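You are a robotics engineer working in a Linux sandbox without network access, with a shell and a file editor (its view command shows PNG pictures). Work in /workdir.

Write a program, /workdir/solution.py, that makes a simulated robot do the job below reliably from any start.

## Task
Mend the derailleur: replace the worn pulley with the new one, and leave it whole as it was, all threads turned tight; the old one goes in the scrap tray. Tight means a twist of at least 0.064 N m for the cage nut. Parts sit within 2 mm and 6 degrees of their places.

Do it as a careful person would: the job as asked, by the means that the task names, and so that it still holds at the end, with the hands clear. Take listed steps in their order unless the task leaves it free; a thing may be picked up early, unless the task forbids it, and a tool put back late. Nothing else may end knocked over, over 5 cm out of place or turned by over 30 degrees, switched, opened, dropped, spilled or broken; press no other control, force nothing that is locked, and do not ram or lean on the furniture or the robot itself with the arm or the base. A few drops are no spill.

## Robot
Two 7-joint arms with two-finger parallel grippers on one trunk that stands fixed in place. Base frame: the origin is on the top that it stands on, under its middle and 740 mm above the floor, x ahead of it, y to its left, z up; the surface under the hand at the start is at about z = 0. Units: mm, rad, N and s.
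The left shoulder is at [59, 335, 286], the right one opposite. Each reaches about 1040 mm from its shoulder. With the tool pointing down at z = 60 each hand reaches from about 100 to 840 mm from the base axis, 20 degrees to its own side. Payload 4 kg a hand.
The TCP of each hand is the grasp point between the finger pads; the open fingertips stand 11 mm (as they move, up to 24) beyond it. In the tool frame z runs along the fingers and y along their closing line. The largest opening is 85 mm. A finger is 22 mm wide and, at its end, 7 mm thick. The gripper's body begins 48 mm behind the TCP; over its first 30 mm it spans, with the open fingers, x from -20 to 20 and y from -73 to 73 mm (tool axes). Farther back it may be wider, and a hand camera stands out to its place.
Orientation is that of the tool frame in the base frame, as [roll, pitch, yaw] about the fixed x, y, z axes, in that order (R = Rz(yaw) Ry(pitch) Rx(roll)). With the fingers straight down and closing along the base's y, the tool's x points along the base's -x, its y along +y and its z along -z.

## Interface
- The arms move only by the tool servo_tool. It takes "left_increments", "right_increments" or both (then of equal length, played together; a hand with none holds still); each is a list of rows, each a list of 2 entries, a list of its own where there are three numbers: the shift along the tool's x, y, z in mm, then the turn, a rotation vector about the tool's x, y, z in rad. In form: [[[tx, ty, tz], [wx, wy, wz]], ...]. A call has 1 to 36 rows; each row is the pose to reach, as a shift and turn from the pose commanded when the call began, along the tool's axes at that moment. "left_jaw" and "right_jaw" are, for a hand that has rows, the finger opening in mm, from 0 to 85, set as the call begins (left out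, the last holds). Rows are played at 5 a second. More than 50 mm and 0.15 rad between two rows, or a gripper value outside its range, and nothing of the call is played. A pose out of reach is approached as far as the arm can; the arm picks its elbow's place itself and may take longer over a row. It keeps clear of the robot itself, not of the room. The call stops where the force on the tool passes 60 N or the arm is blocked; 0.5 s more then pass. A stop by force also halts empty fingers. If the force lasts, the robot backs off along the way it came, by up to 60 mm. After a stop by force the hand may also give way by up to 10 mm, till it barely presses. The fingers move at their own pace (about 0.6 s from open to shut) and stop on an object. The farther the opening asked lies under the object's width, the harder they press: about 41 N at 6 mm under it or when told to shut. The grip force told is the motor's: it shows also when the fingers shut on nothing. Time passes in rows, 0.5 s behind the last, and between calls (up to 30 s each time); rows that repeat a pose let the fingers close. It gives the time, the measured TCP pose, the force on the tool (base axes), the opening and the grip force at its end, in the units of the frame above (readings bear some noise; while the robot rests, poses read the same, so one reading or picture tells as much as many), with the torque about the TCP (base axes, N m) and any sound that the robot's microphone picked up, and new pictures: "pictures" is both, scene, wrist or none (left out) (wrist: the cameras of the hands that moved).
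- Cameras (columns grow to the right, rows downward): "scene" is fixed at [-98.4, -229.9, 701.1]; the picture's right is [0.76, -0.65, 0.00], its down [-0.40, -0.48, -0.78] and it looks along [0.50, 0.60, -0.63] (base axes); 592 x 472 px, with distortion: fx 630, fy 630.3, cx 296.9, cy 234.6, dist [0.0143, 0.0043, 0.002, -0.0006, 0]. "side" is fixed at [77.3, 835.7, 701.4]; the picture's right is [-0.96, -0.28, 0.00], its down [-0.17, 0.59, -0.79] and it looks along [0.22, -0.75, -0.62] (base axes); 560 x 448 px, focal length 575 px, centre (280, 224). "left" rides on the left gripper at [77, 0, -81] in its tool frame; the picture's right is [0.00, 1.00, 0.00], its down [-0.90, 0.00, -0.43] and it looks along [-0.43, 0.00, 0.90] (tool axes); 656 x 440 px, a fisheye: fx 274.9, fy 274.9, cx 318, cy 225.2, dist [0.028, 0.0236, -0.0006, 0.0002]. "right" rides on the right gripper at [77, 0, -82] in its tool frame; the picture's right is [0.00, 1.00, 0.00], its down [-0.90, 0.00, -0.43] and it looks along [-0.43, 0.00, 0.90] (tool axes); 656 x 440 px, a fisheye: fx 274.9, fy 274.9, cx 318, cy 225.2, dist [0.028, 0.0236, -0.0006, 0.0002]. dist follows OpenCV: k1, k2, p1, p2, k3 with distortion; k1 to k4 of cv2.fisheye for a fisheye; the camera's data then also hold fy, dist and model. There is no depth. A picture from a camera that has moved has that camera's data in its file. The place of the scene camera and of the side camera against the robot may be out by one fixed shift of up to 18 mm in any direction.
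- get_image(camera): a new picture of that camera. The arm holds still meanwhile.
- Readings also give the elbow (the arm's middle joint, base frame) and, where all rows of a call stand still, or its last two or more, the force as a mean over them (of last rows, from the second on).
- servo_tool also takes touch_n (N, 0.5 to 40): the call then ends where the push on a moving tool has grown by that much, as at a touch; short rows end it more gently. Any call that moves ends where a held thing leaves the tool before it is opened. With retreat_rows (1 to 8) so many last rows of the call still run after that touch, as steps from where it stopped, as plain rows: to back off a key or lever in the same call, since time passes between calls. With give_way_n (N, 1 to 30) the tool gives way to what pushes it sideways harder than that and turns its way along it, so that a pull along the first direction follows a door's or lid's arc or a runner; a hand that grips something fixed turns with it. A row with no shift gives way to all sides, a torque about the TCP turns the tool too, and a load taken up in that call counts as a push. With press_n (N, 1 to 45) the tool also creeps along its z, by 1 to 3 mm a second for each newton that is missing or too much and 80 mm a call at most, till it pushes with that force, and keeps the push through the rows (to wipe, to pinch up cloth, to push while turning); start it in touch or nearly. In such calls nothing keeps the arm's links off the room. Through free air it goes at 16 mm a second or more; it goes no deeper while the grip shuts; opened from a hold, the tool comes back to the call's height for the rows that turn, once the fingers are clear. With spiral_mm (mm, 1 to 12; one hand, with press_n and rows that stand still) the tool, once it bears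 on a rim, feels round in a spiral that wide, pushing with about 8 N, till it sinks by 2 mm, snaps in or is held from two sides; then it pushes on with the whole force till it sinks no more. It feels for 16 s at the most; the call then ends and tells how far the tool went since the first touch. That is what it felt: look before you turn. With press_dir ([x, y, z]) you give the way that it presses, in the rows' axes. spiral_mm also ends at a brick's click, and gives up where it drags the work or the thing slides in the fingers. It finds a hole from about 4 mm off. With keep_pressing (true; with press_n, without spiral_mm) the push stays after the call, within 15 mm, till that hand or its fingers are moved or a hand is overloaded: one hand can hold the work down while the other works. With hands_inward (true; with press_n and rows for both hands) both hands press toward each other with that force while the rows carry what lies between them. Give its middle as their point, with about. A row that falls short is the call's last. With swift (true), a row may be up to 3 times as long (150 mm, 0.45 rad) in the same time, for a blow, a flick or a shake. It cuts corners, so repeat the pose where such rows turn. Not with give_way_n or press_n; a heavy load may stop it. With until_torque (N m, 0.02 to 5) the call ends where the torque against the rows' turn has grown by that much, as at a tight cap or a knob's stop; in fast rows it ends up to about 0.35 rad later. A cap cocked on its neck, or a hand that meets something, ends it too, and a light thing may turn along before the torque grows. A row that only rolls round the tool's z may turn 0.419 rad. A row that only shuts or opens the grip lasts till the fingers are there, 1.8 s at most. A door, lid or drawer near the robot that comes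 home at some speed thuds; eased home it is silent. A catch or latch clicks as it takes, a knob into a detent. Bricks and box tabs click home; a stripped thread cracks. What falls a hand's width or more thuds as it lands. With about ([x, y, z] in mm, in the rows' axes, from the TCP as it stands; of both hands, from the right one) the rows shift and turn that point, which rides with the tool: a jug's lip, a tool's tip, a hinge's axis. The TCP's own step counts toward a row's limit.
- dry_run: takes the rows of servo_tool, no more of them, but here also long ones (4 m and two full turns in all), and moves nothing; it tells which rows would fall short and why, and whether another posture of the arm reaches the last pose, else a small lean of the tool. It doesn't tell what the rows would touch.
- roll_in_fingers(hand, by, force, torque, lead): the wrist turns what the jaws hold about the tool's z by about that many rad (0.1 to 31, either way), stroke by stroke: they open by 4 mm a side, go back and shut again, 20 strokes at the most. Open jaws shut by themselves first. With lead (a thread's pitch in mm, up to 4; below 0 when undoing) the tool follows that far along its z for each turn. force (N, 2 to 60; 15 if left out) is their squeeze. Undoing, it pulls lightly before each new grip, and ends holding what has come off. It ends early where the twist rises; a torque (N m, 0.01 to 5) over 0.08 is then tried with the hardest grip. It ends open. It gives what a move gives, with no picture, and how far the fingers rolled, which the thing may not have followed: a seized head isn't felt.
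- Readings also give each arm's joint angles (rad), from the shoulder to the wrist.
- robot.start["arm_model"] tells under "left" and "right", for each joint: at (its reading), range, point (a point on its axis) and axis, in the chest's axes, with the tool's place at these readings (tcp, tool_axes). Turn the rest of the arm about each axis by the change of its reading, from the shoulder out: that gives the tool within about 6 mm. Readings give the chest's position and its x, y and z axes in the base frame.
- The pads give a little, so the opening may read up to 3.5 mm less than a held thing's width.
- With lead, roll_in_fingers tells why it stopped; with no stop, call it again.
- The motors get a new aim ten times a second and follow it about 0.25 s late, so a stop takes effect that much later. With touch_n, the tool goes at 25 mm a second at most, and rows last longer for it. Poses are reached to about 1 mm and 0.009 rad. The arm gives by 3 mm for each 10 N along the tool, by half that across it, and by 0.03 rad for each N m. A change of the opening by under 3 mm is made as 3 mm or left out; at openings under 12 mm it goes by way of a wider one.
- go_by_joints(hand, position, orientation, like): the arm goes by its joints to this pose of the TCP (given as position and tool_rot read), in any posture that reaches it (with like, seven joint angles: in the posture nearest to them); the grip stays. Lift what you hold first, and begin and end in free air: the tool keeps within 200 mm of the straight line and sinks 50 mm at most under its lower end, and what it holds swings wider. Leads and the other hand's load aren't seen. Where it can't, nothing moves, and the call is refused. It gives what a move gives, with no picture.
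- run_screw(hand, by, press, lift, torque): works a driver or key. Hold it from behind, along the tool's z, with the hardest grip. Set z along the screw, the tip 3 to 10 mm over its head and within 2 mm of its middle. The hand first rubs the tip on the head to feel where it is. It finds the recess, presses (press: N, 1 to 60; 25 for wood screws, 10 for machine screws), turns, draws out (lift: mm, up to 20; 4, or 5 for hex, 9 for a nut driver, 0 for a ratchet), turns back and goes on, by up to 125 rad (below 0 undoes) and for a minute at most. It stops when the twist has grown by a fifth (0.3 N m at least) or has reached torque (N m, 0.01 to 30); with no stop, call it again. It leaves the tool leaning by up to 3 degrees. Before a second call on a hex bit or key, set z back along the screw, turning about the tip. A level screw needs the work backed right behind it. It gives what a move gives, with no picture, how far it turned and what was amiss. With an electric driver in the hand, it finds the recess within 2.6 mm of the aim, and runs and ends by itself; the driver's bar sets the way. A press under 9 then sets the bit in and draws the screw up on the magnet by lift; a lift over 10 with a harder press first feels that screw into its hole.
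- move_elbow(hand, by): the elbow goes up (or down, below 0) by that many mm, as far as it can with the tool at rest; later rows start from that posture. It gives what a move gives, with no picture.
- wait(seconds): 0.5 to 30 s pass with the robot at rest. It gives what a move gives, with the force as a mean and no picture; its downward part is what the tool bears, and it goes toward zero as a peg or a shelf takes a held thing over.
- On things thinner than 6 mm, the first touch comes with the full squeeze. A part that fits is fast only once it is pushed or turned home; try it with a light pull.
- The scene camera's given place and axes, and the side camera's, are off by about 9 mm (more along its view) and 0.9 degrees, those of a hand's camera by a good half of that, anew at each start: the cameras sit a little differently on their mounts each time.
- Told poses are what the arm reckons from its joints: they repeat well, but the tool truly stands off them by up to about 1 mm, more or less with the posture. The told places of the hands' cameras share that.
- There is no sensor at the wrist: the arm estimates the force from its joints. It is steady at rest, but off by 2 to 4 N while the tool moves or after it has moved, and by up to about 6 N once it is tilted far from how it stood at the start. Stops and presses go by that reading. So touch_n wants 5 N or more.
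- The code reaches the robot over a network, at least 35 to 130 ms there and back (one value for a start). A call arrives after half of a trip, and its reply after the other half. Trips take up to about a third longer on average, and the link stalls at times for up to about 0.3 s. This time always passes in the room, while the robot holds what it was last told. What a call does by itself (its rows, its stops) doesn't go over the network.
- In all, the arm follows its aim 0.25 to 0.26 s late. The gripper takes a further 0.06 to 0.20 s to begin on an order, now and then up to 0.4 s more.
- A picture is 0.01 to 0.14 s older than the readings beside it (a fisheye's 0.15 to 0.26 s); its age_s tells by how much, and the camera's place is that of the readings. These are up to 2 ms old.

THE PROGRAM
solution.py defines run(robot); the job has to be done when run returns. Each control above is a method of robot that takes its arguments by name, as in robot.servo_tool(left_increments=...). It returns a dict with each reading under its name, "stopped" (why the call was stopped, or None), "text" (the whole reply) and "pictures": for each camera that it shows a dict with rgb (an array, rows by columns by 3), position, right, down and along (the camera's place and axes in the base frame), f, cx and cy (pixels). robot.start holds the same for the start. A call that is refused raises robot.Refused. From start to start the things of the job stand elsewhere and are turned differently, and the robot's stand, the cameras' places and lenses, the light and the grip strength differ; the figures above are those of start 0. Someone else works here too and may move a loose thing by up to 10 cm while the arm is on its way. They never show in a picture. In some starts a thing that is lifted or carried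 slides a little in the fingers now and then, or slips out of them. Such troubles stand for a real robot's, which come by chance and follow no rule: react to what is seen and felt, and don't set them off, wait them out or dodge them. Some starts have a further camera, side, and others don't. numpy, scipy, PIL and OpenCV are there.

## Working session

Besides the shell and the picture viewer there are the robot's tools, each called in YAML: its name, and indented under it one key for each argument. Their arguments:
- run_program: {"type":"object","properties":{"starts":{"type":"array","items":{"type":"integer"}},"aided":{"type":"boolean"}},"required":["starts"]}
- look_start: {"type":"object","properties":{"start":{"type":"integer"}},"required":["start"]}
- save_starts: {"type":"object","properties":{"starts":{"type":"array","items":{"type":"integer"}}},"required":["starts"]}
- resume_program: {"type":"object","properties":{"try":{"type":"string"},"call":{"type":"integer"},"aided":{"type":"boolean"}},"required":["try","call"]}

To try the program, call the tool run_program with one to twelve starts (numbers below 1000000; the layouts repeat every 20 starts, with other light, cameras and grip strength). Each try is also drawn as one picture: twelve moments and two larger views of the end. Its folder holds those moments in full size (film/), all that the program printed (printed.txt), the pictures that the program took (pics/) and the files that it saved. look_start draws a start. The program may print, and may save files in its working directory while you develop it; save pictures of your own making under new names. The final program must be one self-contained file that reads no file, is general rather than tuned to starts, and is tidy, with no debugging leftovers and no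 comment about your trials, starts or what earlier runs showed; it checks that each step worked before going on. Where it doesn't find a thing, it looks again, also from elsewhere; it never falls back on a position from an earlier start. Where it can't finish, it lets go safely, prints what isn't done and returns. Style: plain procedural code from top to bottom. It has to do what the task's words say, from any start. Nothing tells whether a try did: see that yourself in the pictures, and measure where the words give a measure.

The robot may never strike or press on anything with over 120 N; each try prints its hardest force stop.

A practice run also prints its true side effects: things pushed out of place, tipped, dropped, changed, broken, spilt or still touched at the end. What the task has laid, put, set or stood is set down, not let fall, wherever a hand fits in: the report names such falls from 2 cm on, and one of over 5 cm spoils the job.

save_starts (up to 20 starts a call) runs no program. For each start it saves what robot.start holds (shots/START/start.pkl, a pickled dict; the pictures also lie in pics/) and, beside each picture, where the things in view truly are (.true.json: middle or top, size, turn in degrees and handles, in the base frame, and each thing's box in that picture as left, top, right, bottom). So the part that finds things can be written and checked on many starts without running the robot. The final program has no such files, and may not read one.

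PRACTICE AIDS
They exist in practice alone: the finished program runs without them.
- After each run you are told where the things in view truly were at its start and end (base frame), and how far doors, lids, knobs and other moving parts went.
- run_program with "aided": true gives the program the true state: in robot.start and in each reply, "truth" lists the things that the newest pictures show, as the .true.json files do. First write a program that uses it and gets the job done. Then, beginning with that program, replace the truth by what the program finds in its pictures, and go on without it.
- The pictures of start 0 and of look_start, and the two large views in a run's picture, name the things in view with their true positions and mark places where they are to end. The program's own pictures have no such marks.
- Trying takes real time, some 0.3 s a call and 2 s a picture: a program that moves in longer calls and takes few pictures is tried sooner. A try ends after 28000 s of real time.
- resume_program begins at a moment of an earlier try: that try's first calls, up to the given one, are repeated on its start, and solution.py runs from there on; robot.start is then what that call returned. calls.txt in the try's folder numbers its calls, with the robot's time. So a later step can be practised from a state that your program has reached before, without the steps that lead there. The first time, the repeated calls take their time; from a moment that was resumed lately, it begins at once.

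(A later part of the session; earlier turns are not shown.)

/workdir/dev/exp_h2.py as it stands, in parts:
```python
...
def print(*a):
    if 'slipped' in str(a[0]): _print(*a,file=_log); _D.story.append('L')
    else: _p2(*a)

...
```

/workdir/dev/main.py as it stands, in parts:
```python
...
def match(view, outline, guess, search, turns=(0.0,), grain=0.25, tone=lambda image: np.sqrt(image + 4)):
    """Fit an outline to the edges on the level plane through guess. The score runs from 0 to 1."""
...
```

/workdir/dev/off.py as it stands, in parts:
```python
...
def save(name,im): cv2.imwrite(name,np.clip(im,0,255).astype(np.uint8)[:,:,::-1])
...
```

```bash
cd /workdir && sed -n 1000,1422p solution.py
```

```text
    return best


def neat_grip(job, part):
    """How to take a part that lies flat. The tool leans only where the arm is short of room, and never for a nut."""
    leans = [0.0] if part in job.parts.nuts else np.arange(0, 0.61, 0.05)
    return choose_grip(job, part, [(part.place, yaw, lean, 0, wide(part),
                                    100 * lean + abs(yaw - job.stand.turn) + 10 * end_for_end(job, part, yaw))
                                   for lean, yaw in product(leans, yaws_for(part.place, part.turn, part.period))])


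def pick_up(job, part):
    """Take a part that lies flat on the board or its peg, seen from two viewpoints. Tells whether the hand holds it."""
    top, way = part.place + [0, 0, part.thick], neat_grip(job, part)
    above = way and look_at(job, top, way.yaw, jaw=wide(part) + 20)
    if not above:
        return False
    lying = job.board.middle[2] + part.thick
    first = best_fit(above, part, sight_line(above, top, lying), 12, (0, PEG_SHOULDER) if part is job.parts.new else (0,))
    if first.score < part.least or part in job.parts.nuts and nut_on_its_side(above, first.place).score > first.score:
        return False
    part.place, part.turn = first.place - [0, 0, part.thick], nearest(first.turn, np.pi, part.turn)
    way = neat_grip(job, part)
    if not way:
        return False
    fly(job, way.p, way.yaw, way.lean)
    move(job, way.p + [0, 0, 42], step=20)
    close = look(job)
    second = match(close, part.outline, first.place, 6, [first.turn], part.grain)
    top, miss = crossing(above, first.place, close, second.place)
    raised = top[2] > lying + 4.5
    if second.score < 0.8 * part.least or miss > 1.5 or raised and part is not job.parts.new:
        return False

    place = sight_line(above, first.place, top[2] if raised else lying) - [0, 0, part.thick]
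    p = grip_point(part, place, way.R) - (0 if raised else 14 * way.lean) * way.R[:, 0]
    move(job, at(p, job.p[2]), jaw=wide(part))
    corner = tip_length(wide(part)) * np.cos(way.lean) + 11 * np.sin(way.lean)
    felt = land(job, place[2] + corner)
    if felt > 3.5:
        return False
    if felt > -4.5:
        place[2] += felt
        p[2] = job.p[2] + (part.gap if part.gap > THIN_GAP else 0)
    move(job, at(job.p, p[2]), step=4)
    if not grip(job, part, place):
        return False
    feel(job, job.p[2] + 12, step=3, force=10)
    return True


def look_closer(job, part, pose):
    """Better the pose of a part that lies level, and tell a nut on its side from one that stands."""
    pose.turn, pose.exact, pose.tipped = np.arctan2(pose.axes[1, 0], pose.axes[0, 0]), False, False
    view = look_at(job, pose.centre, job.stand.turn, job.level + TRAVEL_LEVEL + 15)
    if view:
        fits = [best_fit(view, part, pose.centre + [0, 0, part.thick / 2], 6)]
        fits += [nut_on_its_side(view, pose.centre + [0, 0, 6])] if part in job.parts.nuts else []
        seen = max(fits, key=lambda fit: fit.score)
        if seen.score > min(1.15 * part.least, 0.55):
            pose.centre, pose.turn = at(seen.place, pose.centre[2]), seen.turn
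            pose.exact, pose.tipped = True, seen is not fits[0]
    if part in job.parts.nuts:
        pose.axes = np.eye(3)


def rough_grips(job, part, pose, place, tried):
    """The grips for a part that lies anyhow. A nut on its side is best taken across its corners, with a lean."""
    is_plate, grips = part is job.parts.plate, []
    spots = [place + along * pose.axes[:, 0] for along in ((0, -6, 6, -12, 12) if is_plate else (0,))]
    aligned = yaws_for(place, pose.turn, part.period if is_plate else np.pi)
    others = [] if is_plate else yaws_for(place, job.stand.turn, None)
    for spot, yaw in product(spots, [*aligned, *others]):
        righting = pose.tipped and yaw in aligned
        cost = (30 * abs(down(yaw)[:, 1] @ pose.axes[:, 2]) + np.linalg.norm(spot - place) / 2
                + (25 * (not righting) if pose.tipped else 4 * abs(np.sin(3 * (yaw - pose.turn))) * (part in job.parts.nuts))
                + 30 * sum(abs(np.sin(yaw - way.yaw)) < 0.2 and np.linalg.norm((spot - way.place)[:2]) < 5 for way in tried))
        grips += [(spot, yaw, lean, shift, part.width + spare,
                   cost + 40 * abs(abs(lean) - 0.25 * righting) + abs(shift) + (spare < 10) * (-2 if pose.exact else 15))
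                  for lean, shift, spare in product(np.arange(-4, 5) / 8, np.arange(-4, 5) * 2.0, (17, 8))]
    return grips


def drag_clear(job, part, pose, steep):
    """Draw a part away from what stands beside it, with the shut fingertips on its top. A steep one is drawn over."""
    top = pose.centre + [0, 0, max(part.thick, part.width * np.hypot(*pose.axes[:2, 2])) / 2]
    points = pose.centre + part.points @ pose.axes.T
    crowding = ndimage.gaussian_filter(np.clip(relief(job, part, top) - pose.centre[2], 0, 20), 15)
    angles = np.arctan2(pose.axes[1, 2], pose.axes[0, 2]) + np.linspace(0, 2 * np.pi, 2 if steep else 16, endpoint=False)
    shift = min((at(turned([DRAG, 0], angle), 0) for angle in angles),
                key=lambda shift: crowding[cells_of(job, points + shift)].sum())
    spots = [top + end * STUD_OFFSET * pose.axes[:, 0] for end in ((0, -1, 1) if part is job.parts.plate else (0,))]
    touches = [(spot, yaw, lean, -10 * np.sign(lean), 0, 40 * abs(lean) + (-1 if steep else 1) * np.linalg.norm(spot - top))
               for spot, yaw, lean in product(spots, yaws_for(top, job.stand.turn, None), np.arange(-4, 5) / 8)
               if reachable(grip_point(part, spot + 1.5 * shift, down(yaw, lean)), down(yaw, lean))]
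    way = touches and choose_grip(job, part, touches)
    if not way:
        return
    fly(job, way.p, way.yaw, way.lean, 0)
    if -8 < land(job, way.p[2]) < 7:
        at_rest = np.array(job.reading["left_force"])
        for _ in range(5):
            stopped = move(job, job.p + shift / 5, step=2, press_n=TOUCH, press_dir=(-job.R[2]).tolist())
            if stopped or (at_rest - job.reading["left_force"]) @ shift / DRAG > TOUCH + 1:
                break
    feel(job, job.p[2] + 15, step=4, force=12)


def tip_over(job, part):
    """Lay down a pulley that stands on its edge between the open fingers."""
    aside = job.R[:, 1] * np.sign(job.R[:2, 1] @ (job.p - job.stand.place)[:2])
    feel(job, part.place[2] + 0.8 * part.width + tip_length(opening(job)), step=4)
    move(job, job.p + aside * (opening(job) / 2 + 10), step=3, touch_n=10)
    part.place = part.place + aside * (part.half + part.thick / 2)


def fish_out(job, part, pose, tried):
    """Grip a part that lies anyhow, in a way not tried before, and lay it flat on the board. Tells whether it did.

    Where the fingers find no room round it, or miss it twice, it is only drawn clear.
    """
    look_closer(job, part, pose)
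    centre, base = pose.centre, ground(job, pose.centre)
    floor = max([base] + [box[0][2] for box in obstacles(job, part)
                          if beside(centre, *box) < 0 and box[0][2] < centre[2] + 3])
    place = at(centre, max(floor + pose.tipped * (part.width - part.thick) / 2, centre[2] - part.thick / 2 - 2))
    way = choose_grip(job, part, rough_grips(job, part, pose, place, tried))
    if not way:
        return False
    deeper = 12 if place[2] < base + 3 else (0, 6, -3)[len(tried) % 3]
    tried.append(way)
    fly(job, way.p, way.yaw, way.lean, way.jaw)
    if feel(job, way.p[2] + 6, step=4) or feel(job, way.p[2] - deeper):
        move(job, job.p + [0, 0, tip_length(part.width) - tip_length(way.jaw) + part.gap - 2 * THIN_GAP])
    tips = job.p[2] - tip_length(part.width) * np.cos(way.lean) - 11 * abs(np.sin(way.lean))
    blocked = tips > centre[2] + (part.points @ pose.axes[2]).max() + (4 if place[2] < base + 3 else 12)
    if blocked or not grip(job, part, at(centre, tips), slack=min(part.half, 35)):
        steep = abs(pose.axes[2, 2]) < 0.75
        if place[2] < base + 16 and beside(centre, *job.board.outline) < 0 and (blocked or steep or len(tried) % 2 == 0):
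            drag_clear(job, part, pose, steep)
        return False

    low = job.p
    if centre[2] < job.level + LOW_LEVEL and beside(centre, job.stand.place, job.stand.turn, (54, 22)) < part.half:
        outward = np.sign(turned(centre[:2] - job.stand.place[:2], -job.stand.turn)) * [0, 20]
        move(job, low + at(turned(outward, job.stand.turn), 4), step=3, touch_n=10)
    if feel(job, job.level + TRAVEL_LEVEL, step=4, force=12):
        move(job, low, step=4, touch_n=10)
        release(job)
        return False
    is_nut, on_edge = part in job.parts.nuts, job.held.width < part.width / 2
    if is_nut and job.held.width > part.width + 1:
        # A nut that is held across its corners lay on its side. Set down leaning the other way, it comes to stand.
        job.held.lean = -0.65 * np.sign(way.lean)
    park(job, all_round=is_nut)
    if on_edge:
        tip_over(job, part)
    return True


def lift_off(job, part, stud, seat):
    """Lift a part that sits on a stud at this level. Tells whether the hand holds it."""
    sight_stand(job, jaw=wide(part))
    place, yaw = stud_place(job, stud, seat), job.stand.turn
    p = grip_point(part, place, down(yaw))
    fly(job, p, yaw)
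    on_hub = seat == job.parts.shield.seat
    in_place = abs(land(job, p[2] - part.gap)) < 2.2 if on_hub else descend(job, p[2])
    if not in_place or not grip(job, part, place):
        return False
    low = job.p
    if feel(job, low[2] + STUD_LEVEL - seat + 3, force=10):
        move(job, low, step=2)
        release(job)
        return False
    return True


def take_off(job, part):
    """Take a part off the derailleur. A shield that has dropped onto the other shield hardly shows, so it is felt for."""
    parts = job.parts
    if part in parts.nuts:
        return unscrew(job, part)
    return (lift_off(job, part, part.stud, part.seat)
            or part is parts.shield and lift_off(job, part, parts.nuts[1].stud, STRAY_SHIELD_LEVEL))


def handle(job, part, put_down):
    """Take a part and put it down. One that slips out, or isn't where it was, is looked for and laid flat first."""
    home, pose, tried, misses = part.place, None, [], []
    if home is not None:
        job.board.bare |= covered_by(job, part, home, part.turn, 8) & job.surveys[0].bare
    for attempt in range(18):
        try:
            if pose:
                misses.append(pose.centre)
                known = fish_out(job, part, pose, tried)
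            else:
                known = take_off(job, part) if part.place is None else pick_up(job, part)
                if known and put_down(job):
                    return
        except Lost as mishap:
            print(f"The {part.name} {mishap}.")
            known = False
        if known:
            home, pose, tried, misses = part.place, None, [], []
            continue
        set_jaw(job, max(wide(part), opening(job)))
        pose = search_for(job, part, misses, 0.1 if misses or not attempt else 0.02)
        if not pose:
            part.place, misses = None if attempt % 2 else home, []
    raise Failed("the " + part.name + " could not be put in its place")


def score_on_stud(job, view, part):
    """How well a part's outline shows at its seat."""
    return best_fit(view, part, stud_place(job, part.stud, part.seat + part.thick), 2.5).score


def put_on(job):
    """Lower the held part down its stud. One that has slid in the fingers or won't go on is set aside again."""
    part = job.held.part
    is_nut = part in job.parts.nuts
    rest, under, over = (part.seat + THREAD_LENGTH, 1.8, 1.8) if is_nut else (part.seat, 7.0, 4.5)
    for _ in range(2):
        before = sight_stand(job)
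        if not sits_well(job, before):
            break
        score_without = score_on_stud(job, before, part)
        z = carry(job, stud_place(job, part.stud, rest), job.stand.turn)
        feel(job, z + STUD_LEVEL - rest + 3, step=4) or feel(job, z - 9)
        for _ in range(2):
            if measured(job)[0][2] > z + 1.8:
                servo(job, [[[0, 0, 0], [0, 0, 0]]] * 2, press_n=8, spiral_mm=3, press_dir=(-job.R[2]).tolist())
        if z - under < measured(job)[0][2] < z + over:
            part.place = part.spot = None
            if not is_nut:
                release(job)
            elif not screw_down(job, part):
                return False
            score = score_on_stud(job, sight_stand(job, jaw=85), part)
            if score < min(score_without + 0.08, 1.3 * part.least):
                raise Lost("is not seen on its stud")
            return True
        feel(job, z + STUD_LEVEL - rest + 3, step=2, force=10)
    park(job)
    return False


def spin(job, by, pitch=0.0, **options):
    """Roll the tool about its own axis; above 0 screws down, and the tool follows the thread."""
    count = int(np.ceil(abs(by) / 0.41889))
    return servo(job, [[[0, 0, pitch * angle / (2 * np.pi)], [0, 0, angle]]
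                       for angle in by * np.arange(1, count + 1) / count], **options)


def unscrew(job, nut):
    """Turn a nut off, stroke by stroke, until it can be lifted. Tells whether the hand holds it."""
    view = sight_stand(job, jaw=wide(nut))
    seen = best_fit(view, nut, stud_place(job, nut.stud, STUD_LEVEL), 2.5)
    if seen.score < 0.8 * nut.least:
        return False
    place = stud_place(job, nut.stud, nut.seat)
    yaw = nearest(seen.turn, nut.period, easy_yaw(place) - STROKE / 2)
    p = grip_point(nut, place, down(yaw))
    fly(job, p, yaw)
    if not descend(job, p[2]):
        return False
    needed = int(np.ceil(THREAD_TURN / STROKE))
    for stroke in range(1, needed + 5):
        if not grip(job, nut, at(measured(job)[0], job.level + THREAD_LENGTH)):
            return False
        stopped = spin(job, -STROKE, THREAD_PITCH)
        if stroke >= needed and not stopped:
            low = job.p
            if not feel(job, low[2] + 9, force=8):
                return True
            move(job, low, step=2)
        job.held = None
        set_jaw(job, wide(nut))
        if stopped:
            return False
        spin(job, STROKE)
    return False


def screw_down(job, nut):
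    """Run the held nut down its thread, then tighten it by torque. Tells whether it is tight on its seat."""
    job.held = None
    last_yaw, turn = easy_yaw(job.p) - STROKE / 2, 0.0
    while turn < THREAD_TURN - 1.5 * STROKE:
        set_jaw(job, 0)
        yaw = yaw_and_lean(job)[0]
        stopped = spin(job, yaw - last_yaw, THREAD_PITCH, until_torque=2 * TIGHT)
        turn += yaw - yaw_and_lean(job)[0]
        set_jaw(job, wide(nut))
        if stopped:
            break
        spin(job, -STROKE)
    for _ in range(10):
        note(job, job.robot.roll_in_fingers(hand="left", by=8, lead=THREAD_PITCH, torque=TIGHT, force=40))
        job.p, job.R = measured(job)
        turn += abs(job.reading["fingers rolled"])
        at_the_end = abs(job.reading["fingers rolled"]) < 0.2 or turn > THREAD_TURN + STROKE
        if at_the_end and "torque asked" in (job.reading["stopped"] or ""):
            break
    else:
        raise Failed("the " + nut.name + " did not come tight")
    feel(job, job.p[2] + 14, step=4, force=10)
    return turn > THREAD_TURN - STROKE


def sight_tray(job):
    """Measure the loose tray anew. Gives the picture."""
    for _ in range(4):
        view = look_at(job, job.tray.place, job.stand.turn, job.level + TRAVEL_LEVEL + 30, None if job.held else 85)
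        tray = view and match(view, rectangle(TRAY_HALF, 12), job.tray.place, 12,
                              job.tray.turn + np.arange(-0.15, 0.16, 0.03), 1.0)
        if tray and tray.score > 0.7:
            job.tray = tray
            return view
        find_tray(job, look_round(job))
    raise Failed("the scrap tray was not found")


def tray_floor(job):
    return at(job.tray.place, job.board.middle[2] + TRAY_FLOOR)


def is_scrapped(job):
    """Tells whether the worn pulley shows in the tray."""
    view, worn = sight_tray(job), job.parts.worn
    return best_fit(view, worn, tray_floor(job) + [0, 0, worn.thick], 28).score > 0.85 * worn.least


def scrap(job):
    """Set the held pulley down in the middle of the tray."""
    part = job.held.part
    for _ in range(4):
        sight_tray(job)
        place = tray_floor(job)
        way = choose_grip(job, part, [(place, yaw, job.held.lean, 0, wide(part), abs(yaw - job.stand.turn))
                                      for yaw in yaws_for(place, job.tray.turn, np.pi / 2)])
        if not way:
            break
        z = carry(job, place, way.yaw)
        move(job, at(job.p, z + 45), step=20)
        if -7 < land(job, z) < 7:
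            part.place, part.spot = place, None
            release(job)
            if not is_scrapped(job):
                raise Lost("is not seen in the tray")
            return True
    raise Failed("the worn pulley could not be laid in the tray")


# ---------------------------------------------------------------- the job

def find_the_work(job):
    """Find the derailleur, its board, the tray and the new pulley, and keep a spot free for the largest part."""
    find_stand(job)
    rest_right_arm(job)
    calibrate(job)
    middle = at(job.stand.place, job.level + BOARD_LEVEL)
    cells = np.moveaxis(np.indices((2 * MAP_HALF + 1,) * 2), 0, -1) - MAP_HALF + middle[:2]
    job.board = SimpleNamespace(middle=middle, turn=job.stand.turn, cells=cells, outline=None, bare=None)
    for level in (SURVEY_LEVEL, SURVEY_LEVEL - 50, SURVEY_LEVEL + 60):
        views = look_round(job, level)
        if find_tray(job, views) and find_new_pulley(job, views):
            job.board.outline = board_outline(views, middle, job.stand.turn)
            survey(job)
            free_spot(job, job.parts.plate, 0.0)
            return
    raise Failed("the scrap tray or the new pulley was not found")


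def inspect(job):
    """A last look: the worn pulley is in the tray, both nuts are on, and the pulley that was changed is red."""
    if not is_scrapped(job):
        handle(job, job.parts.worn, scrap)
    view, pulley = sight_stand(job, jaw=85), job.parts.new
    for nut in job.parts.nuts:
        if score_on_stud(job, view, nut) < 0.8 * nut.least:
            raise Failed("the " + nut.name + " is not seen on its stud")
    if hub_redness(view, stud_place(job, pulley.stud, pulley.seat + pulley.thick)) < 0.06:
        raise Failed("the new pulley is not seen on its stud")


def let_go(job):
    """Set down what is held, and take the hand up and away."""
    mishaps = Failed, Lost, job.robot.Refused
    with suppress(*mishaps):
        if job.held:
            park(job)
    with suppress(*mishaps):
        if job.held:
            feel(job, job.level - PLATE_OVER_TABLE, step=4)
    job.held = None
    with suppress(*mishaps):
        set_jaw(job, opening(job) + 9)
        move(job, at(job.p, max(job.p[2], job.level + SURVEY_LEVEL)), step=20)


def run(robot):
    parts = describe_parts()
    job = SimpleNamespace(robot=robot, reading=robot.start, parts=parts, mount=np.zeros(6), level=PLATE_OVER_TABLE,
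                          stand=None, tray=None, board=None, surveys=[], held=None)
    job.p, job.R = measured(job)
    steps = ([("take off", part, park) for part in (*parts.nuts, parts.plate, parts.shield)]
             + [("scrap", parts.worn, scrap)]
             + [("fit", part, put_on) for part in (parts.new, parts.shield, parts.plate, *parts.nuts)])
    try:
        find_the_work(job)
        while steps:
            handle(job, *steps[0][1:])
            steps.pop(0)
            survey(job)
        inspect(job)
        print("The derailleur is mended.")
    except Exception as reason:
        print("Not finished:", repr(reason))
        print("Not done:", ", ".join(verb + " the " + part.name for verb, part, _ in steps) or "the last check")
    let_go(job)
```

```bash
cd /workdir && sed -n 925,985p runs/029_start321/calls.txt | tr '\n' ';'; ls runs/029_start321/pics | grep png | sort -n | awk -F_ '$1>850 && $1<1000' | tr '\n' ' '
```

```text
925 1470.5 s servo_tool;926 1474.0 s servo_tool;927 1475.3 s servo_tool;928 1480.8 s servo_tool;929 1482.0 s servo_tool;930 1485.6 s servo_tool;931 1486.6 s servo_tool;932 1490.0 s servo_tool;933 1491.0 s servo_tool;934 1494.5 s servo_tool;935 1495.6 s servo_tool;936 1499.5 s servo_tool;937 1500.5 s servo_tool;938 1504.6 s servo_tool;939 1505.7 s servo_tool;940 1509.6 s servo_tool;941 1511.3 s servo_tool;942 1514.9 s servo_tool;943 1516.1 s servo_tool;944 1520.0 s servo_tool;945 1521.0 s servo_tool;946 1524.5 s servo_tool;947 1553.5 s roll_in_fingers;948 1581.6 s roll_in_fingers;949 1593.4 s roll_in_fingers;950 1594.8 s servo_tool;951 1595.6 s servo_tool;952 1599.2 s servo_tool;953 1602.6 s servo_tool;954 1604.6 s go_by_joints;955 1605.8 s wait;956 1606.9 s wait;957 1607.0 s get_image;958 1607.9 s servo_tool;959 1608.8 s servo_tool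;960 1609.6 s go_by_joints;961 1610.7 s wait;962 1610.8 s get_image;963 1612.5 s servo_tool;964 1613.3 s go_by_joints;965 1614.4 s wait;966 1614.5 s get_image;967 1616.5 s servo_tool;968 1617.3 s go_by_joints;969 1618.4 s wait;970 1618.5 s get_image;971 1620.7 s servo_tool;972 1622.1 s go_by_joints;973 1623.2 s wait;974 1623.3 s get_image;975 1625.9 s servo_tool;976 1626.9 s go_by_joints;977 1628.0 s wait;978 1629.1 s wait;979 1629.2 s get_image;980 1631.2 s servo_tool;981 1632.0 s go_by_joints;982 1633.1 s wait;983 1633.2 s get_image;984 1640.6 s servo_tool;985 1641.6 s go_by_joints;853_left.png 857_left.png 863_left.png 869_left.png 883_left.png 932_left.png 936_left.png 940_left.png 944_left.png 948_left.png 952_left.png 956_left.png 962_left.png 974_left.png 
```

```bash
cd /workdir && python3 - <<'E'
import glob,re,json
calls=[l.split() for l in open('runs/029_start321/calls.txt')]
gi=[c for c in calls if c[-1]=='get_image']
pics=sorted(glob.glob('runs/029_start321/pics/*_left.png'),key=lambda s:int(re.findall(r'(\d+)_left',s)[0]))
print(len(gi),len(pics))
pics=pics[len(pics)-len(gi):]
for c,p in zip(gi,pics):
    if 780<int(c[0])<1100: print(c[0],c[1],p.split('/')[-1])
E
cat dev/build.py; cat dev/lg.sh
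```

```text
249 250
784 1163.9 844_left.png
788 1168.5 848_left.png
793 1173.7 853_left.png
797 1177.1 857_left.png
803 1192.6 863_left.png
809 1198.8 869_left.png
822 1225.0 883_left.png
869 1390.4 932_left.png
873 1394.1 936_left.png
877 1398.2 940_left.png
881 1402.8 944_left.png
885 1406.8 948_left.png
889 1410.1 952_left.png
893 1415.1 956_left.png
899 1421.2 962_left.png
910 1436.1 974_left.png
957 1607.0 1023_left.png
962 1610.8 1028_left.png
966 1614.5 1032_left.png
970 1618.5 1036_left.png
974 1623.3 1040_left.png
979 1629.2 1045_left.png
983 1633.2 1049_left.png
987 1642.9 1053_left.png
1003 1667.9 1069_left.png
1007 1671.7 1073_left.png
1011 1675.5 1077_left.png
1015 1680.1 1082_left.png
1020 1685.3 1087_left.png
1024 1688.6 1091_left.png
1028 1698.0 1095_left.png
1045 1726.5 1112_left.png
1049 1730.4 1116_left.png
1054 1735.4 1121_left.png
1058 1740.0 1125_left.png
1063 1745.3 1130_left.png
1067 1748.6 1134_left.png
1071 1760.8 1138_left.png
1076 1765.3 1143_left.png
1080 1769.3 1148_left.png
1084 1773.1 1152_left.png
1088 1777.7 1156_left.png
1093 1783.6 1161_left.png
1097 1787.1 1165_left.png
import sys,re
src=open('/workdir/dev/main.py').read()
if len(sys.argv)>1 and sys.argv[1]=='final':
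    out=''.join(l for l in src.splitlines(True) if '#DBG' not in l)
else:
    out=src.replace('#DBGHEAD',open('/workdir/dev/dbghead.py').read())
    if len(sys.argv)>2: out+='\n'+open(sys.argv[2]).read()
open('/workdir/solution.py','w').write(out)
compile(out,'solution.py','exec'); print(len(out.splitlines()),'lines')
#!/bin/bash
# lg.sh run [pattern] [width]
d=/workdir/runs/$1; [ -d $d ] || d=$(ls -d /workdir/runs/$1* | head -1)
f=$d/log.txt; [ -f $f ] || f=$d/printed.txt
sed -e 's/left joints allow a turn about the tool.s z of: \[[^]]*\]//' -e 's/^\(PIC [0-9]* [^ ]*\).*/\1/' $f | grep -E "${2:-.}" | cut -c1-${3:-230}
```

```bash
cd /workdir && python3 - <<'E'
from PIL import Image
d='runs/029_start321/pics/'
ims=[Image.open(d+f'{n}_left.png').crop((200,100,440,280)).resize((720,540),Image.LANCZOS) for n in (883,932,974,1023)]
W=Image.new('RGB',(1440,1080))
for k,i in enumerate(ims): W.paste(i,((k%2)*720,(k//2)*540))
W.save('/tmp/v321.png')
E
cat runs/029_start321/pics/1023_left.json; grep -n 'score_without' dev/main.py; grep -h -E 'on stud' runs/0*/log.txt runs/0*/printed.txt 2>/dev/null | head -5
```

```text
{"position": [363.0, 75.2, 229.0], "right": [1.0, -0.0049, 0.0003], "down": [-0.0046, -0.905, 0.4255], "along": [-0.0018, -0.4255, -0.905], "f": 274.9, "cx": 318.0, "cy": 225.2, "fy": 274.9, "dist": [0.028, 0.0236, -0.0006, 0.0002], "model": "fisheye", "age_s": 0.184}1247:        score_without = score_on_stud(job, before, part)
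1262:            dbg("on stud", part.name, score_without, score) #DBG
1263:            if score < min(score_without + 0.08, 1.3 * part.least):
## on stud new pulley 0.26581655407519994 0.6112570181026443
## on stud dust shield 0.258304572267788 0.4923908877741427
## on stud cage plate 0.41346768461266376 0.767035638843488
## on stud first cage nut 0.3158790059778986 0.816631746274076
## on stud second cage nut 0.5120552782942106 0.7166405827198543
```

View /tmp/v321.png

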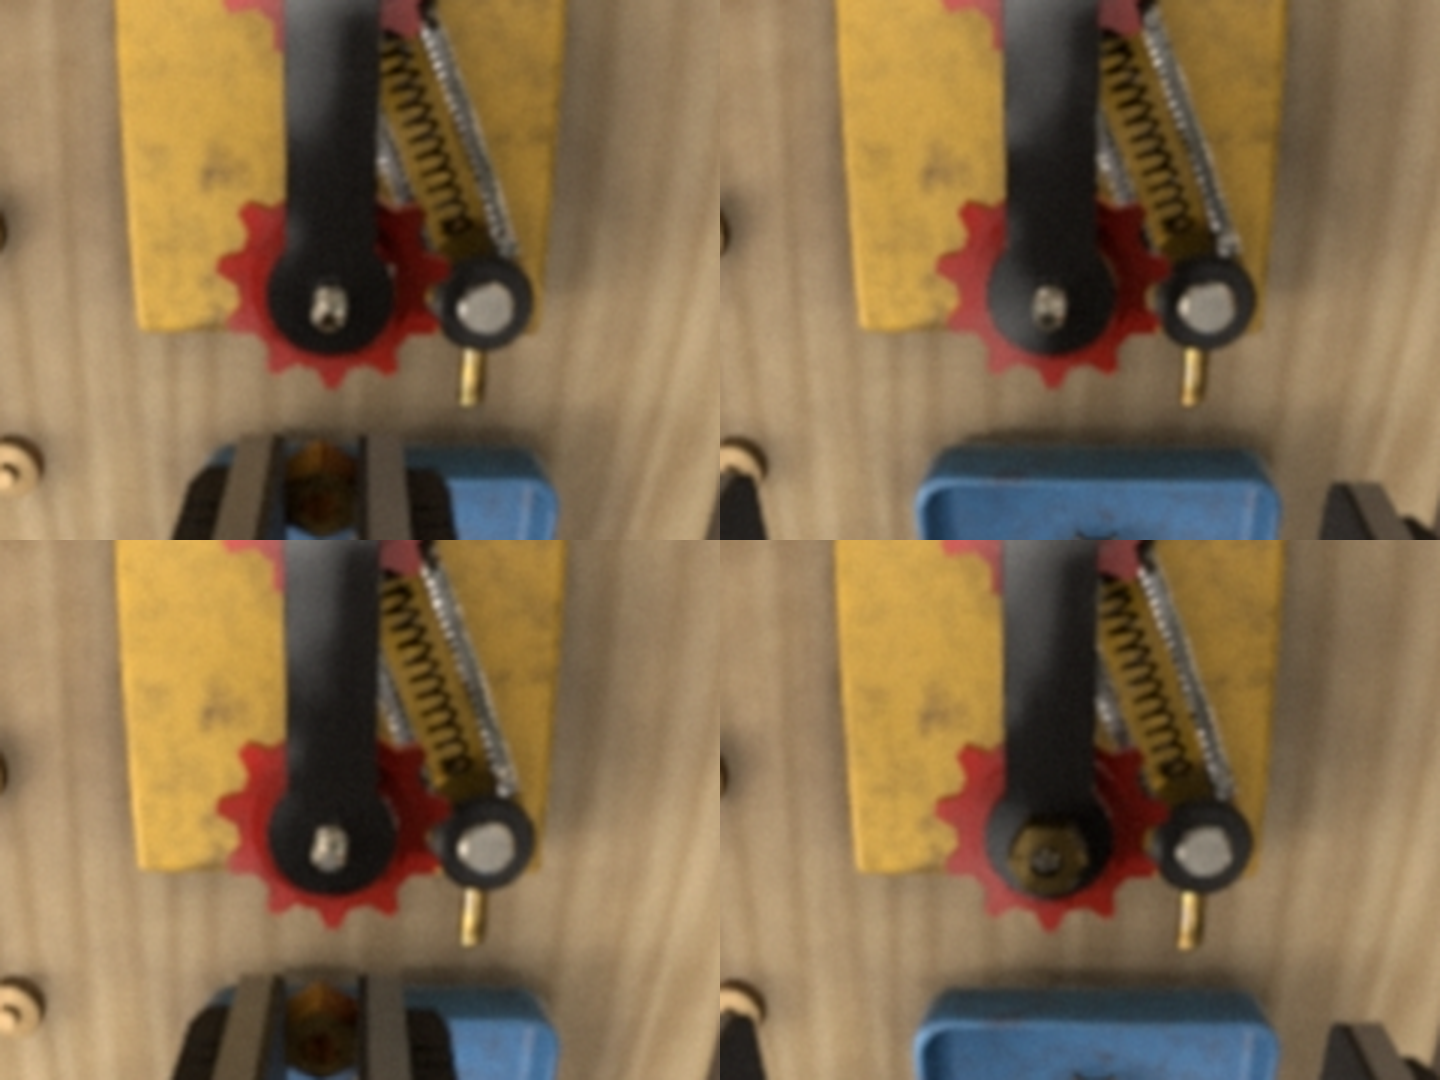

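```bash
cd /workdir && python3 - <<'E'
import glob,re,numpy as np,collections,os
D=collections.defaultdict(list)
for d in sorted(glob.glob('runs/0*')):
    f=d+'/log.txt' if os.path.exists(d+'/log.txt') else d+'/printed.txt'
    if not os.path.exists(f): continue
    for l in open(f):
        m=re.match(r'## on stud (.*) ([\d.]+) ([\d.]+)$',l.strip())
        if m: D[m[1]].append((float(m[2]),float(m[3]),d[5:]))
least={'new pulley':.35,'dust shield':.4,'cage plate':.45,'first cage nut':.55,'second cage nut':.55}
for k,v in D.items():
    a=np.array([x[:2] for x in v]); mar=a[:,1]-np.minimum(a[:,0]+.08,1.3*least[k])
    print(k,len(v),'without',np.round(np.percentile(a[:,0],[0,50,100]),2),'with',np.round(np.percentile(a[:,1],[0,10,50,100]),2))
    print('   ',[(round(mar[i],2),round(a[i,0],2),round(a[i,1],2),v[i][2]) for i in np.argsort(mar)[:6]])
E
grep -n 'DBG' dev/main.py | sed -n 1,60p; ls dev
```

```text
new pulley 32 without [0.24 0.3  0.33] with [0.54 0.57 0.62 0.7 ]
    [(np.float64(0.16), np.float64(0.32), np.float64(0.55), '022_start149'), (np.float64(0.17), np.float64(0.31), np.float64(0.57), '021_start106'), (np.float64(0.18), np.float64(0.31), np.float64(0.57), '022_start153'), (np.float64(0.18), np.float64(0.29), np.float64(0.55), '021_start128'), (np.float64(0.18), np.float64(0.31), np.float64(0.57), '025_start213'), (np.float64(0.18), np.float64(0.28), np.float64(0.54), '025_start206')]
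dust shield 40 without [0.22 0.26 0.33] with [0.49 0.56 0.74 0.88]
    [(np.float64(0.15), np.float64(0.26), np.float64(0.49), '021_start100'), (np.float64(0.17), np.float64(0.26), np.float64(0.51), '021_start102'), (np.float64(0.22), np.float64(0.26), np.float64(0.56), '021_start110'), (np.float64(0.25), np.float64(0.24), np.float64(0.57), '025_start206'), (np.float64(0.25), np.float64(0.22), np.float64(0.55), '021_start109'), (np.float64(0.25), np.float64(0.23), np.float64(0.56), '021_start128')]
cage plate 35 without [0.38 0.46 0.56] with [0.68 0.71 0.78 0.87]
    [(np.float64(0.1), np.float64(0.55), np.float64(0.68), '028_start224'), (np.float64(0.13), np.float64(0.47), np.float64(0.68), '022_start149'), (np.float64(0.16), np.float64(0.47), np.float64(0.71), '021_start106'), (np.float64(0.16), np.float64(0.53), np.float64(0.75), '028_start226'), (np.float64(0.19), np.float64(0.43), np.float64(0.7), '021_start128'), (np.float64(0.19), np.float64(0.52), np.float64(0.78), '028_start220')]
first cage nut 25 without [0.25 0.29 0.33] with [0.67 0.76 0.9  0.96]
    [(np.float64(0.29), np.float64(0.29), np.float64(0.67), '021_start109'), (np.float64(0.33), np.float64(0.28), np.float64(0.69), '025_start203'), (np.float64(0.41), np.float64(0.25), np.float64(0.74), '025_start206'), (np.float64(0.42), np.float64(0.3), np.float64(0.8), '021_start110'), (np.float64(0.42), np.float64(0.32), np.float64(0.82), '021_start100'), (np.float64(0.46), np.float64(0.3), np.float64(0.84), '021_start114')]
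second cage nut 24 without [0.37 0.43 0.55] with [0.61 0.64 0.74 0.84]
    [(np.float64(0.0), np.float64(0.54), np.float64(0.63), '025_start206'), (np.float64(0.04), np.float64(0.51), np.float64(0.63), '021_start128'), (np.float64(0.05), np.float64(0.48), np.float64(0.61), '022_start153'), (np.float64(0.12), np.float64(0.47), np.float64(0.67), '025_start200'), (np.float64(0.12), np.float64(0.51), np.float64(0.71), '022_start141'), (np.float64(0.12), np.float64(0.51), np.float64(0.72), '021_start100')]
15:#DBGHEAD
226:    dbg_fit(top_view(view, guess, half, grain), (as_seen(turn)[0] + shift + half) / grain, score, guess + at(shift, 0), turn) #DBG
335:    dbg_reading(job) #DBG
418:    dbg_picture(job, reply) #DBG
498:    dbg("calibrated", job.level, solved.x.round(4), solved.fun.round(1)) #DBG
535:    dbg("studs", studs, reds) #DBG
610:    dbg_image("board", top_view(views[-1], board.middle, MAP_HALF, 1.0) * (0.4 + 0.6 * bare)[..., None]) #DBG
654:    dbg("board", ahead, back) #DBG
782:        dbg("searched", part.name, pose and (pose.centre.round(1), pose.axes[:, 2], pose.score)) #DBG
934:    dbg("gripped", part.name, (R.T @ (place - p)).round(2), opening(job)) #DBG
948:    dbg("in hand", held.part.name, shift.round(2), seen.score) #DBG
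977:            dbg("park", part.name, place, p[2] - z) #DBG
1012:    dbg("grip choice", best and (best.p, round(best.yaw, 2), best.lean, best.jaw), least) #DBG
1043:    dbg("crossing", part.name, first.place.round(2), top.round(2), miss, first.score, second.score) #DBG
1053:    dbg("ground", felt) #DBG
1115:        dbg("drag", shift, job.p[2] - way.p[2]) #DBG
1119:            dbg("resists", (at_rest - job.reading["left_force"]) @ shift / DRAG) #DBG
1206:    dbg_check(job, put_down.__name__, part) #DBG
1222:        dbg("attempt", attempt, part.name, "fish" if pose else "take", known, loud=True) #DBG
1250:        dbg("put on", part.name, measured(job)[0][2] - z) #DBG
1254:                dbg("spiral", part.name, measured(job)[0][2] - z) #DBG
1262:            dbg("on stud", part.name, score_without, score) #DBG
1325:        dbg("turned", turn) #DBG
1371:            dbg("scrap", measured(job)[0][2] - z) #DBG
1408:    dbg("redness", hub_redness(view, stud_place(job, pulley.stud, pulley.seat + pulley.thick))) #DBG
1436:    dbg_begin(job, steps) #DBG
1448:        dbg_failure(job) #DBG
build.py
cam.py
dbghead.py
est.py
exp_drop.py
exp_h2.py
exp_hard.py
exp_plain.py
exp_post.py
exp_slip.py
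final_v10.py
final_v9.py
fit0.py
grid.py
h0.npy
lg.sh
lib0.py
lib1.py
m_left0.png
m_left1.png
m_right0.png
m_right1.png
m_scene0.png
m_scene1.png
main.py
main_v1.py
main_v10.py
main_v2.py
main_v3.py
main_v4.py
main_v5.py
main_v6.py
main_v7.py
main_v8.py
main_v9.py
mont.py
names.py
o1.png
o2.png
off.py
resume.py
summ.py
t1.py
t2.py
t3.py
t4.py
t5.py
t6.py
```

```bash
cd /workdir && sed -n 1230,1335p dev/main.py; sed -n 1398,1412p dev/main.py; cat /tmp/ed.py; grep -h '## board' runs/02[1-8]*/log.txt | sort | uniq -c | sort -rn | awk '{$1=$1};1' | head -70 | tr '\n' ';'
```

```text
    raise Failed("the " + part.name + " could not be put in its place")


def score_on_stud(job, view, part):
    """How well a part's outline shows at its seat."""
    return best_fit(view, part, stud_place(job, part.stud, part.seat + part.thick), 2.5).score


def put_on(job):
    """Lower the held part down its stud. One that has slid in the fingers or won't go on is set aside again."""
    part = job.held.part
    is_nut = part in job.parts.nuts
    rest, under, over = (part.seat + THREAD_LENGTH, 1.8, 1.8) if is_nut else (part.seat, 7.0, 4.5)
    for _ in range(2):
        before = sight_stand(job)
        if not sits_well(job, before):
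            break
        score_without = score_on_stud(job, before, part)
        z = carry(job, stud_place(job, part.stud, rest), job.stand.turn)
        feel(job, z + STUD_LEVEL - rest + 3, step=4) or feel(job, z - 9)
        dbg("put on", part.name, measured(job)[0][2] - z) #DBG
        for _ in range(2):
            if measured(job)[0][2] > z + 1.8:
                servo(job, [[[0, 0, 0], [0, 0, 0]]] * 2, press_n=8, spiral_mm=3, press_dir=(-job.R[2]).tolist())
                dbg("spiral", part.name, measured(job)[0][2] - z) #DBG
        if z - under < measured(job)[0][2] < z + over:
            part.place = part.spot = None
            if not is_nut:
                release(job)
            elif not screw_down(job, part):
                return False
            score = score_on_stud(job, sight_stand(job, jaw=85), part)
            dbg("on stud", part.name, score_without, score) #DBG
            if score < min(score_without + 0.08, 1.3 * part.least):
                raise Lost("is not seen on its stud")
            return True
        feel(job, z + STUD_LEVEL - rest + 3, step=2, force=10)
    park(job)
    return False


def spin(job, by, pitch=0.0, **options):
    """Roll the tool about its own axis; above 0 screws down, and the tool follows the thread."""
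    count = int(np.ceil(abs(by) / 0.41889))
    return servo(job, [[[0, 0, pitch * angle / (2 * np.pi)], [0, 0, angle]]
                       for angle in by * np.arange(1, count + 1) / count], **options)


def unscrew(job, nut):
    """Turn a nut off, stroke by stroke, until it can be lifted. Tells whether the hand holds it."""
    view = sight_stand(job, jaw=wide(nut))
    seen = best_fit(view, nut, stud_place(job, nut.stud, STUD_LEVEL), 2.5)
    if seen.score < 0.8 * nut.least:
        return False
    place = stud_place(job, nut.stud, nut.seat)
    yaw = nearest(seen.turn, nut.period, easy_yaw(place) - STROKE / 2)
    p = grip_point(nut, place, down(yaw))
    fly(job, p, yaw)
    if not descend(job, p[2]):
        return False
    needed = int(np.ceil(THREAD_TURN / STROKE))
    for stroke in range(1, needed + 5):
        if not grip(job, nut, at(measured(job)[0], job.level + THREAD_LENGTH)):
            return False
        stopped = spin(job, -STROKE, THREAD_PITCH)
        if stroke >= needed and not stopped:
            low = job.p
            if not feel(job, low[2] + 9, force=8):
                return True
            move(job, low, step=2)
        job.held = None
        set_jaw(job, wide(nut))
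        if stopped:
            return False
        spin(job, STROKE)
    return False


def screw_down(job, nut):
    """Run the held nut down its thread, then tighten it by torque. Tells whether it is tight on its seat."""
    job.held = None
    last_yaw, turn = easy_yaw(job.p) - STROKE / 2, 0.0
    while turn < THREAD_TURN - 1.5 * STROKE:
        set_jaw(job, 0)
        yaw = yaw_and_lean(job)[0]
        stopped = spin(job, yaw - last_yaw, THREAD_PITCH, until_torque=2 * TIGHT)
        turn += yaw - yaw_and_lean(job)[0]
        set_jaw(job, wide(nut))
        if stopped:
            break
        spin(job, -STROKE)
    for _ in range(10):
        note(job, job.robot.roll_in_fingers(hand="left", by=8, lead=THREAD_PITCH, torque=TIGHT, force=40))
        job.p, job.R = measured(job)
        turn += abs(job.reading["fingers rolled"])
        dbg("turned", turn) #DBG
        at_the_end = abs(job.reading["fingers rolled"]) < 0.2 or turn > THREAD_TURN + STROKE
        if at_the_end and "torque asked" in (job.reading["stopped"] or ""):
            break
    else:
        raise Failed("the " + nut.name + " did not come tight")
    feel(job, job.p[2] + 14, step=4, force=10)
    return turn > THREAD_TURN - STROKE


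def sight_tray(job):


def inspect(job):
    """A last look: the worn pulley is in the tray, both nuts are on, and the pulley that was changed is red."""
    if not is_scrapped(job):
        handle(job, job.parts.worn, scrap)
    view, pulley = sight_stand(job, jaw=85), job.parts.new
    for nut in job.parts.nuts:
        if score_on_stud(job, view, nut) < 0.8 * nut.least:
            raise Failed("the " + nut.name + " is not seen on its stud")
    dbg("redness", hub_redness(view, stud_place(job, pulley.stud, pulley.seat + pulley.thick))) #DBG
    if hub_redness(view, stud_place(job, pulley.stud, pulley.seat + pulley.thick)) < 0.06:
        raise Failed("the new pulley is not seen on its stud")


s=open('/workdir/dev/main.py').read()
def between(a,b,new):
    global s
    i=s.index(a); j=s.index(b,i) if b else len(s)
    s=s[:i]+new+s[j:]
def rep(a,b):
    global s
    assert s.count(a)==1,(a,s.count(a))
    s=s.replace(a,b)
def done(): open('/workdir/dev/main.py','w').write(s)
4 ## board [220 128] [218 159];3 ## board [221 129] [218 158];3 ## board [220 129] [219 158];3 ## board [220 128] [219 159];2 ## board [240 129] [303 158];2 ## board [238 127] [219 160];2 ## board [221 128] [219 159];2 ## board [221 128] [218 158];2 ## board [220 129] [218 159];2 ## board [220 129] [218 158];2 ## board [220 128] [219 158];1 ## board [240 129] [219 159];1 ## board [239 130] [219 158];1 ## board [239 129] [219 157];1 ## board [239 128] [219 159];1 ## board [239 127] [219 159];1 ## board [238 129] [220 158];1 ## board [238 129] [219 158];1 ## board [237 128] [220 159];1 ## board [236 127] [220 159];1 ## board [235 127] [220 159];1 ## board [234 129] [303 157];1 ## board [225 128] [217 159];1 ## board [224 129] [217 158];1 ## board [223 129] [217 158];1 ## board [222 129] [218 158];1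 ## board [222 128] [303 159];1 ## board [222 128] [217 160];1 ## board [221 130] [219 157];1 ## board [221 130] [218 157];1 ## board [221 129] [303 159];1 ## board [221 129] [219 159];1 ## board [221 129] [218 159];1 ## board [221 128] [303 159];1 ## board [221 128] [219 158];1 ## board [221 128] [218 159];1 ## board [221 128] [217 159];1 ## board [221 127] [218 161];1 ## board [221 127] [218 160];1 ## board [221 127] [218 159];1 ## board [220 129] [303 158];1 ## board [220 129] [219 159];1 ## board [220 128] [218 160];1 ## board [220 128] [218 158];1 ## board [220 127] [218 160];1 ## board [220 126] [218 160];1 ## board [219 128] [219 159];1 ## board [219 128] [219 158];1 ## board [217 128] [219 158];1 ## board [216 128] [219 158];
```

```bash
cd /workdir && dev/lg.sh 028_start231 '## (board|searched|attempt|grip choice|gripped|park|drag)' 190 | tail -75
```

```text
## park first cage nut [358.735 500.008   9.864] -0.5460218959569829
## grip choice (array([295.04 , 544.539,  34.861]), np.float64(-0.78), 0.0, 21.0) 0.786011751086128
## grip choice (array([294.51 , 543.679,  34.861]), np.float64(-0.73), 0.0, 21.0) 0.8422436801124069
## gripped second cage nut [ 0.15 -0.2  24.48] 12.0
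## grip choice (array([294.735, 544.008,  34.861]), np.float64(-0.73), 0.0, 21.0) 0.8422436801124069
## attempt 0 second cage nut take False
## searched second cage nut (array([254., 625.,  19.]), array([-0.391, -0.291,  0.873]), np.float64(0.19909050056155692))
## searched second cage nut (array([254.2, 625.1,  19.9]), array([-0.385, -0.275,  0.881]), np.float64(0.1994927432457312))
## grip choice (array([250.077, 629.877,  37.769]), np.float64(-4.72), np.float64(-0.25), 20.0) 2.0
## attempt 1 second cage nut fish False
## searched second cage nut (array([257. , 624.8,  33.8]), array([-0.369, -0.267,  0.89 ]), np.float64(0.19719938927386765))
## searched second cage nut (array([256.8, 624.7,  33.6]), array([-0.389, -0.24 ,  0.89 ]), np.float64(0.1990405735343555))
## grip choice (array([250.616, 629.422,  52.343]), np.float64(-4.45), np.float64(0.0), 20.0) 23.0
## attempt 2 second cage nut fish False
## searched second cage nut (array([258.5, 624.4,  49.4]), array([-0.037, -0.591,  0.806]), np.float64(0.1814386394232232))
## searched second cage nut (array([258.4, 624.5,  48.6]), array([-0.022, -0.592,  0.806]), np.float64(0.18071079975208137))
## grip choice (array([258.491, 624.409,  67.936]), np.float64(-1.57), np.float64(0.0), 29.0) 1.4695761589768238e-15
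## attempt 3 second cage nut fish False
## searched second cage nut (array([260.9, 624.5,  65. ]), array([-0.003,  0.682,  0.731]), np.float64(0.16097558039038307))
## searched second cage nut (array([260.8, 624.3,  64.4]), array([ 0.03 , -0.614,  0.789]), np.float64(0.16388291989800677))
## grip choice (array([260.937, 624.548,  83.525]), np.float64(-0.62), np.float64(0.0), 29.0) 1.4695761589768238e-15
## attempt 4 second cage nut fish False
## searched second cage nut (array([327.9, 375.3,  37.1]), array([-0., -0.,  1.]), np.float64(-5.191047736108346e-09))
## searched second cage nut (array([311.1, 393.9,  70. ]), array([0.231, 0.15 , 0.961]), np.float64(0.05875060399044429))
## grip choice (array([294.735, 544.008,  34.861]), np.float64(-0.73), 0.0, 21.0) 0.8420913320576275
## attempt 5 second cage nut take False
## searched second cage nut (array([252.1, 626. ,  13.4]), array([-0.001,  0.513,  0.858]), np.float64(0.1985041175384935))
## searched second cage nut (array([249.7, 626.1,   7.1]), array([-0.408, -0.015,  0.913]), np.float64(0.2197753485149509))
## grip choice (array([249.855, 626.971,  32.682]), np.float64(-4.73), np.float64(-0.25), 20.0) 36.90128172563782
## attempt 6 second cage nut fish False
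## searched second cage nut (array([255.4, 625.7,  28.9]), array([-0.211, -0.464,  0.86 ]), np.float64(0.18947141987826074))
## searched second cage nut (array([255.1, 625.6,  29.2]), array([-0.212, -0.496,  0.842]), np.float64(0.19182656516288288))
## grip choice (array([249.574, 628.586,  47.387]), np.float64(-1.83), np.float64(0.0), 20.0) 23.0
## attempt 7 second cage nut fish False
## searched second cage nut (array([258. , 625.4,  44.7]), array([-0.206, -0.5  ,  0.841]), np.float64(0.17962804597756293))
## searched second cage nut (array([257.5, 625.1,  44.2]), array([-0.302, -0.333,  0.893]), np.float64(0.183786348374781))
## grip choice (array([245.644, 631.302,  62.463]), np.float64(-3.06), np.float64(-0.25), 20.0) -2.0
## attempt 8 second cage nut fish False
## searched second cage nut (array([261. , 624.3,  59.9]), array([-0.192, -0.46 ,  0.867]), np.float64(0.16553573397585294))
## searched second cage nut (array([260.1, 623.8,  59.4]), array([-0.243, -0.586,  0.773]), np.float64(0.16703302296402095))
## grip choice (array([260.997, 624.308,  78.386]), np.float64(-2.36), np.float64(0.0), 29.0) 1.4695761589768238e-15
## attempt 9 second cage nut fish False
## searched second cage nut (array([262.7, 622.9,  74.5]), array([-0.119,  0.646,  0.754]), np.float64(0.10798435846051271))
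## searched second cage nut (array([262.7, 622.8,  74.5]), array([-0.098,  0.682,  0.725]), np.float64(0.10672250836806663))
## grip choice (array([262.748, 622.866,  92.99 ]), np.float64(0.39), np.float64(0.0), 29.0) 0.0
## attempt 10 second cage nut fish False
## searched second cage nut (array([341.2, 357.8,  36.4]), array([-0.,  0.,  1.]), np.float64(-2.54217409345614e-09))
## searched second cage nut (array([312.2, 401.5,  71.1]), array([-0.152, -0.112,  0.982]), np.float64(0.04637609331518189))
## grip choice (array([294.735, 544.008,  34.861]), np.float64(-0.73), 0.0, 21.0) 0.8421352237527882
## attempt 11 second cage nut take False
## searched second cage nut (array([252.8, 625.7,  15.9]), array([0.088, 0.515, 0.853]), np.float64(0.20102017979743508))
## searched second cage nut (array([249.6, 626.2,   7.1]), array([-0.408, -0.329,  0.852]), np.float64(0.21229076746101622))
## grip choice (array([253.786, 620.541,  34.417]), np.float64(-4.19), np.float64(0.0), 20.0) 39.0
## attempt 12 second cage nut fish False
## searched second cage nut (array([258.1, 626.6,  32.4]), array([-0.412, -0.123,  0.903]), np.float64(0.22003349107288028))
## searched second cage nut (array([257.7, 626.5,  30.7]), array([-0.361, -0.304,  0.881]), np.float64(0.2200684852179786))
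## grip choice (array([251.574, 630.784,  50.872]), np.float64(-3.4), np.float64(0.0), 20.0) 23.0
## attempt 13 second cage nut fish False
## searched second cage nut (array([260.9, 626.4,  47.5]), array([-0.429, -0.127,  0.894]), np.float64(0.21482910082214743))
## searched second cage nut (array([260.8, 626.3,  47.5]), array([-0.43 , -0.129,  0.893]), np.float64(0.21232277132046815))
## grip choice (array([260.866, 626.428,  66.043]), np.float64(0.17), np.float64(0.0), 29.0) 9.992007221626409e-16
## attempt 14 second cage nut fish False
## searched second cage nut (array([262.1, 625. ,  63.6]), array([-0.313,  0.325,  0.892]), np.float64(0.19300510368215984))
## searched second cage nut (array([262.5, 625.5,  65.3]), array([-0.135, -0.502,  0.854]), np.float64(0.19146222942343563))
## grip choice (array([262.054, 625.01 ,  82.059]), np.float64(-1.83), np.float64(0.0), 29.0) 1.9374495217090728
## attempt 15 second cage nut fish False
## searched second cage nut (array([332.3, 377.5,  50.8]), array([ 0.001, -0.001,  1.   ]), np.float64(-1.6496396826326533e-08))
## searched second cage nut (array([251.3, 626. ,   5.6]), array([-0.343, -0.215,  0.914]), np.float64(0.0662934614037683))
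## attempt 16 second cage nut take False
## searched second cage nut (array([255.2, 627.3,  15.5]), array([-0.358, -0.225,  0.906]), np.float64(0.22593934093392445))
## searched second cage nut (array([255.4, 627.1,  16.9]), array([-0.378, -0.154,  0.913]), np.float64(0.2263976489948579))
## grip choice (array([246.904, 621.792,  33.954]), np.float64(-2.09), np.float64(0.0), 20.0) 42.351474084626204
## gripped second cage nut [ 7.68 -0.18 24.41] 9.2
## park second cage nut [398.735 484.008   9.864] 8.913328747372532
## attempt 17 second cage nut fish True
```

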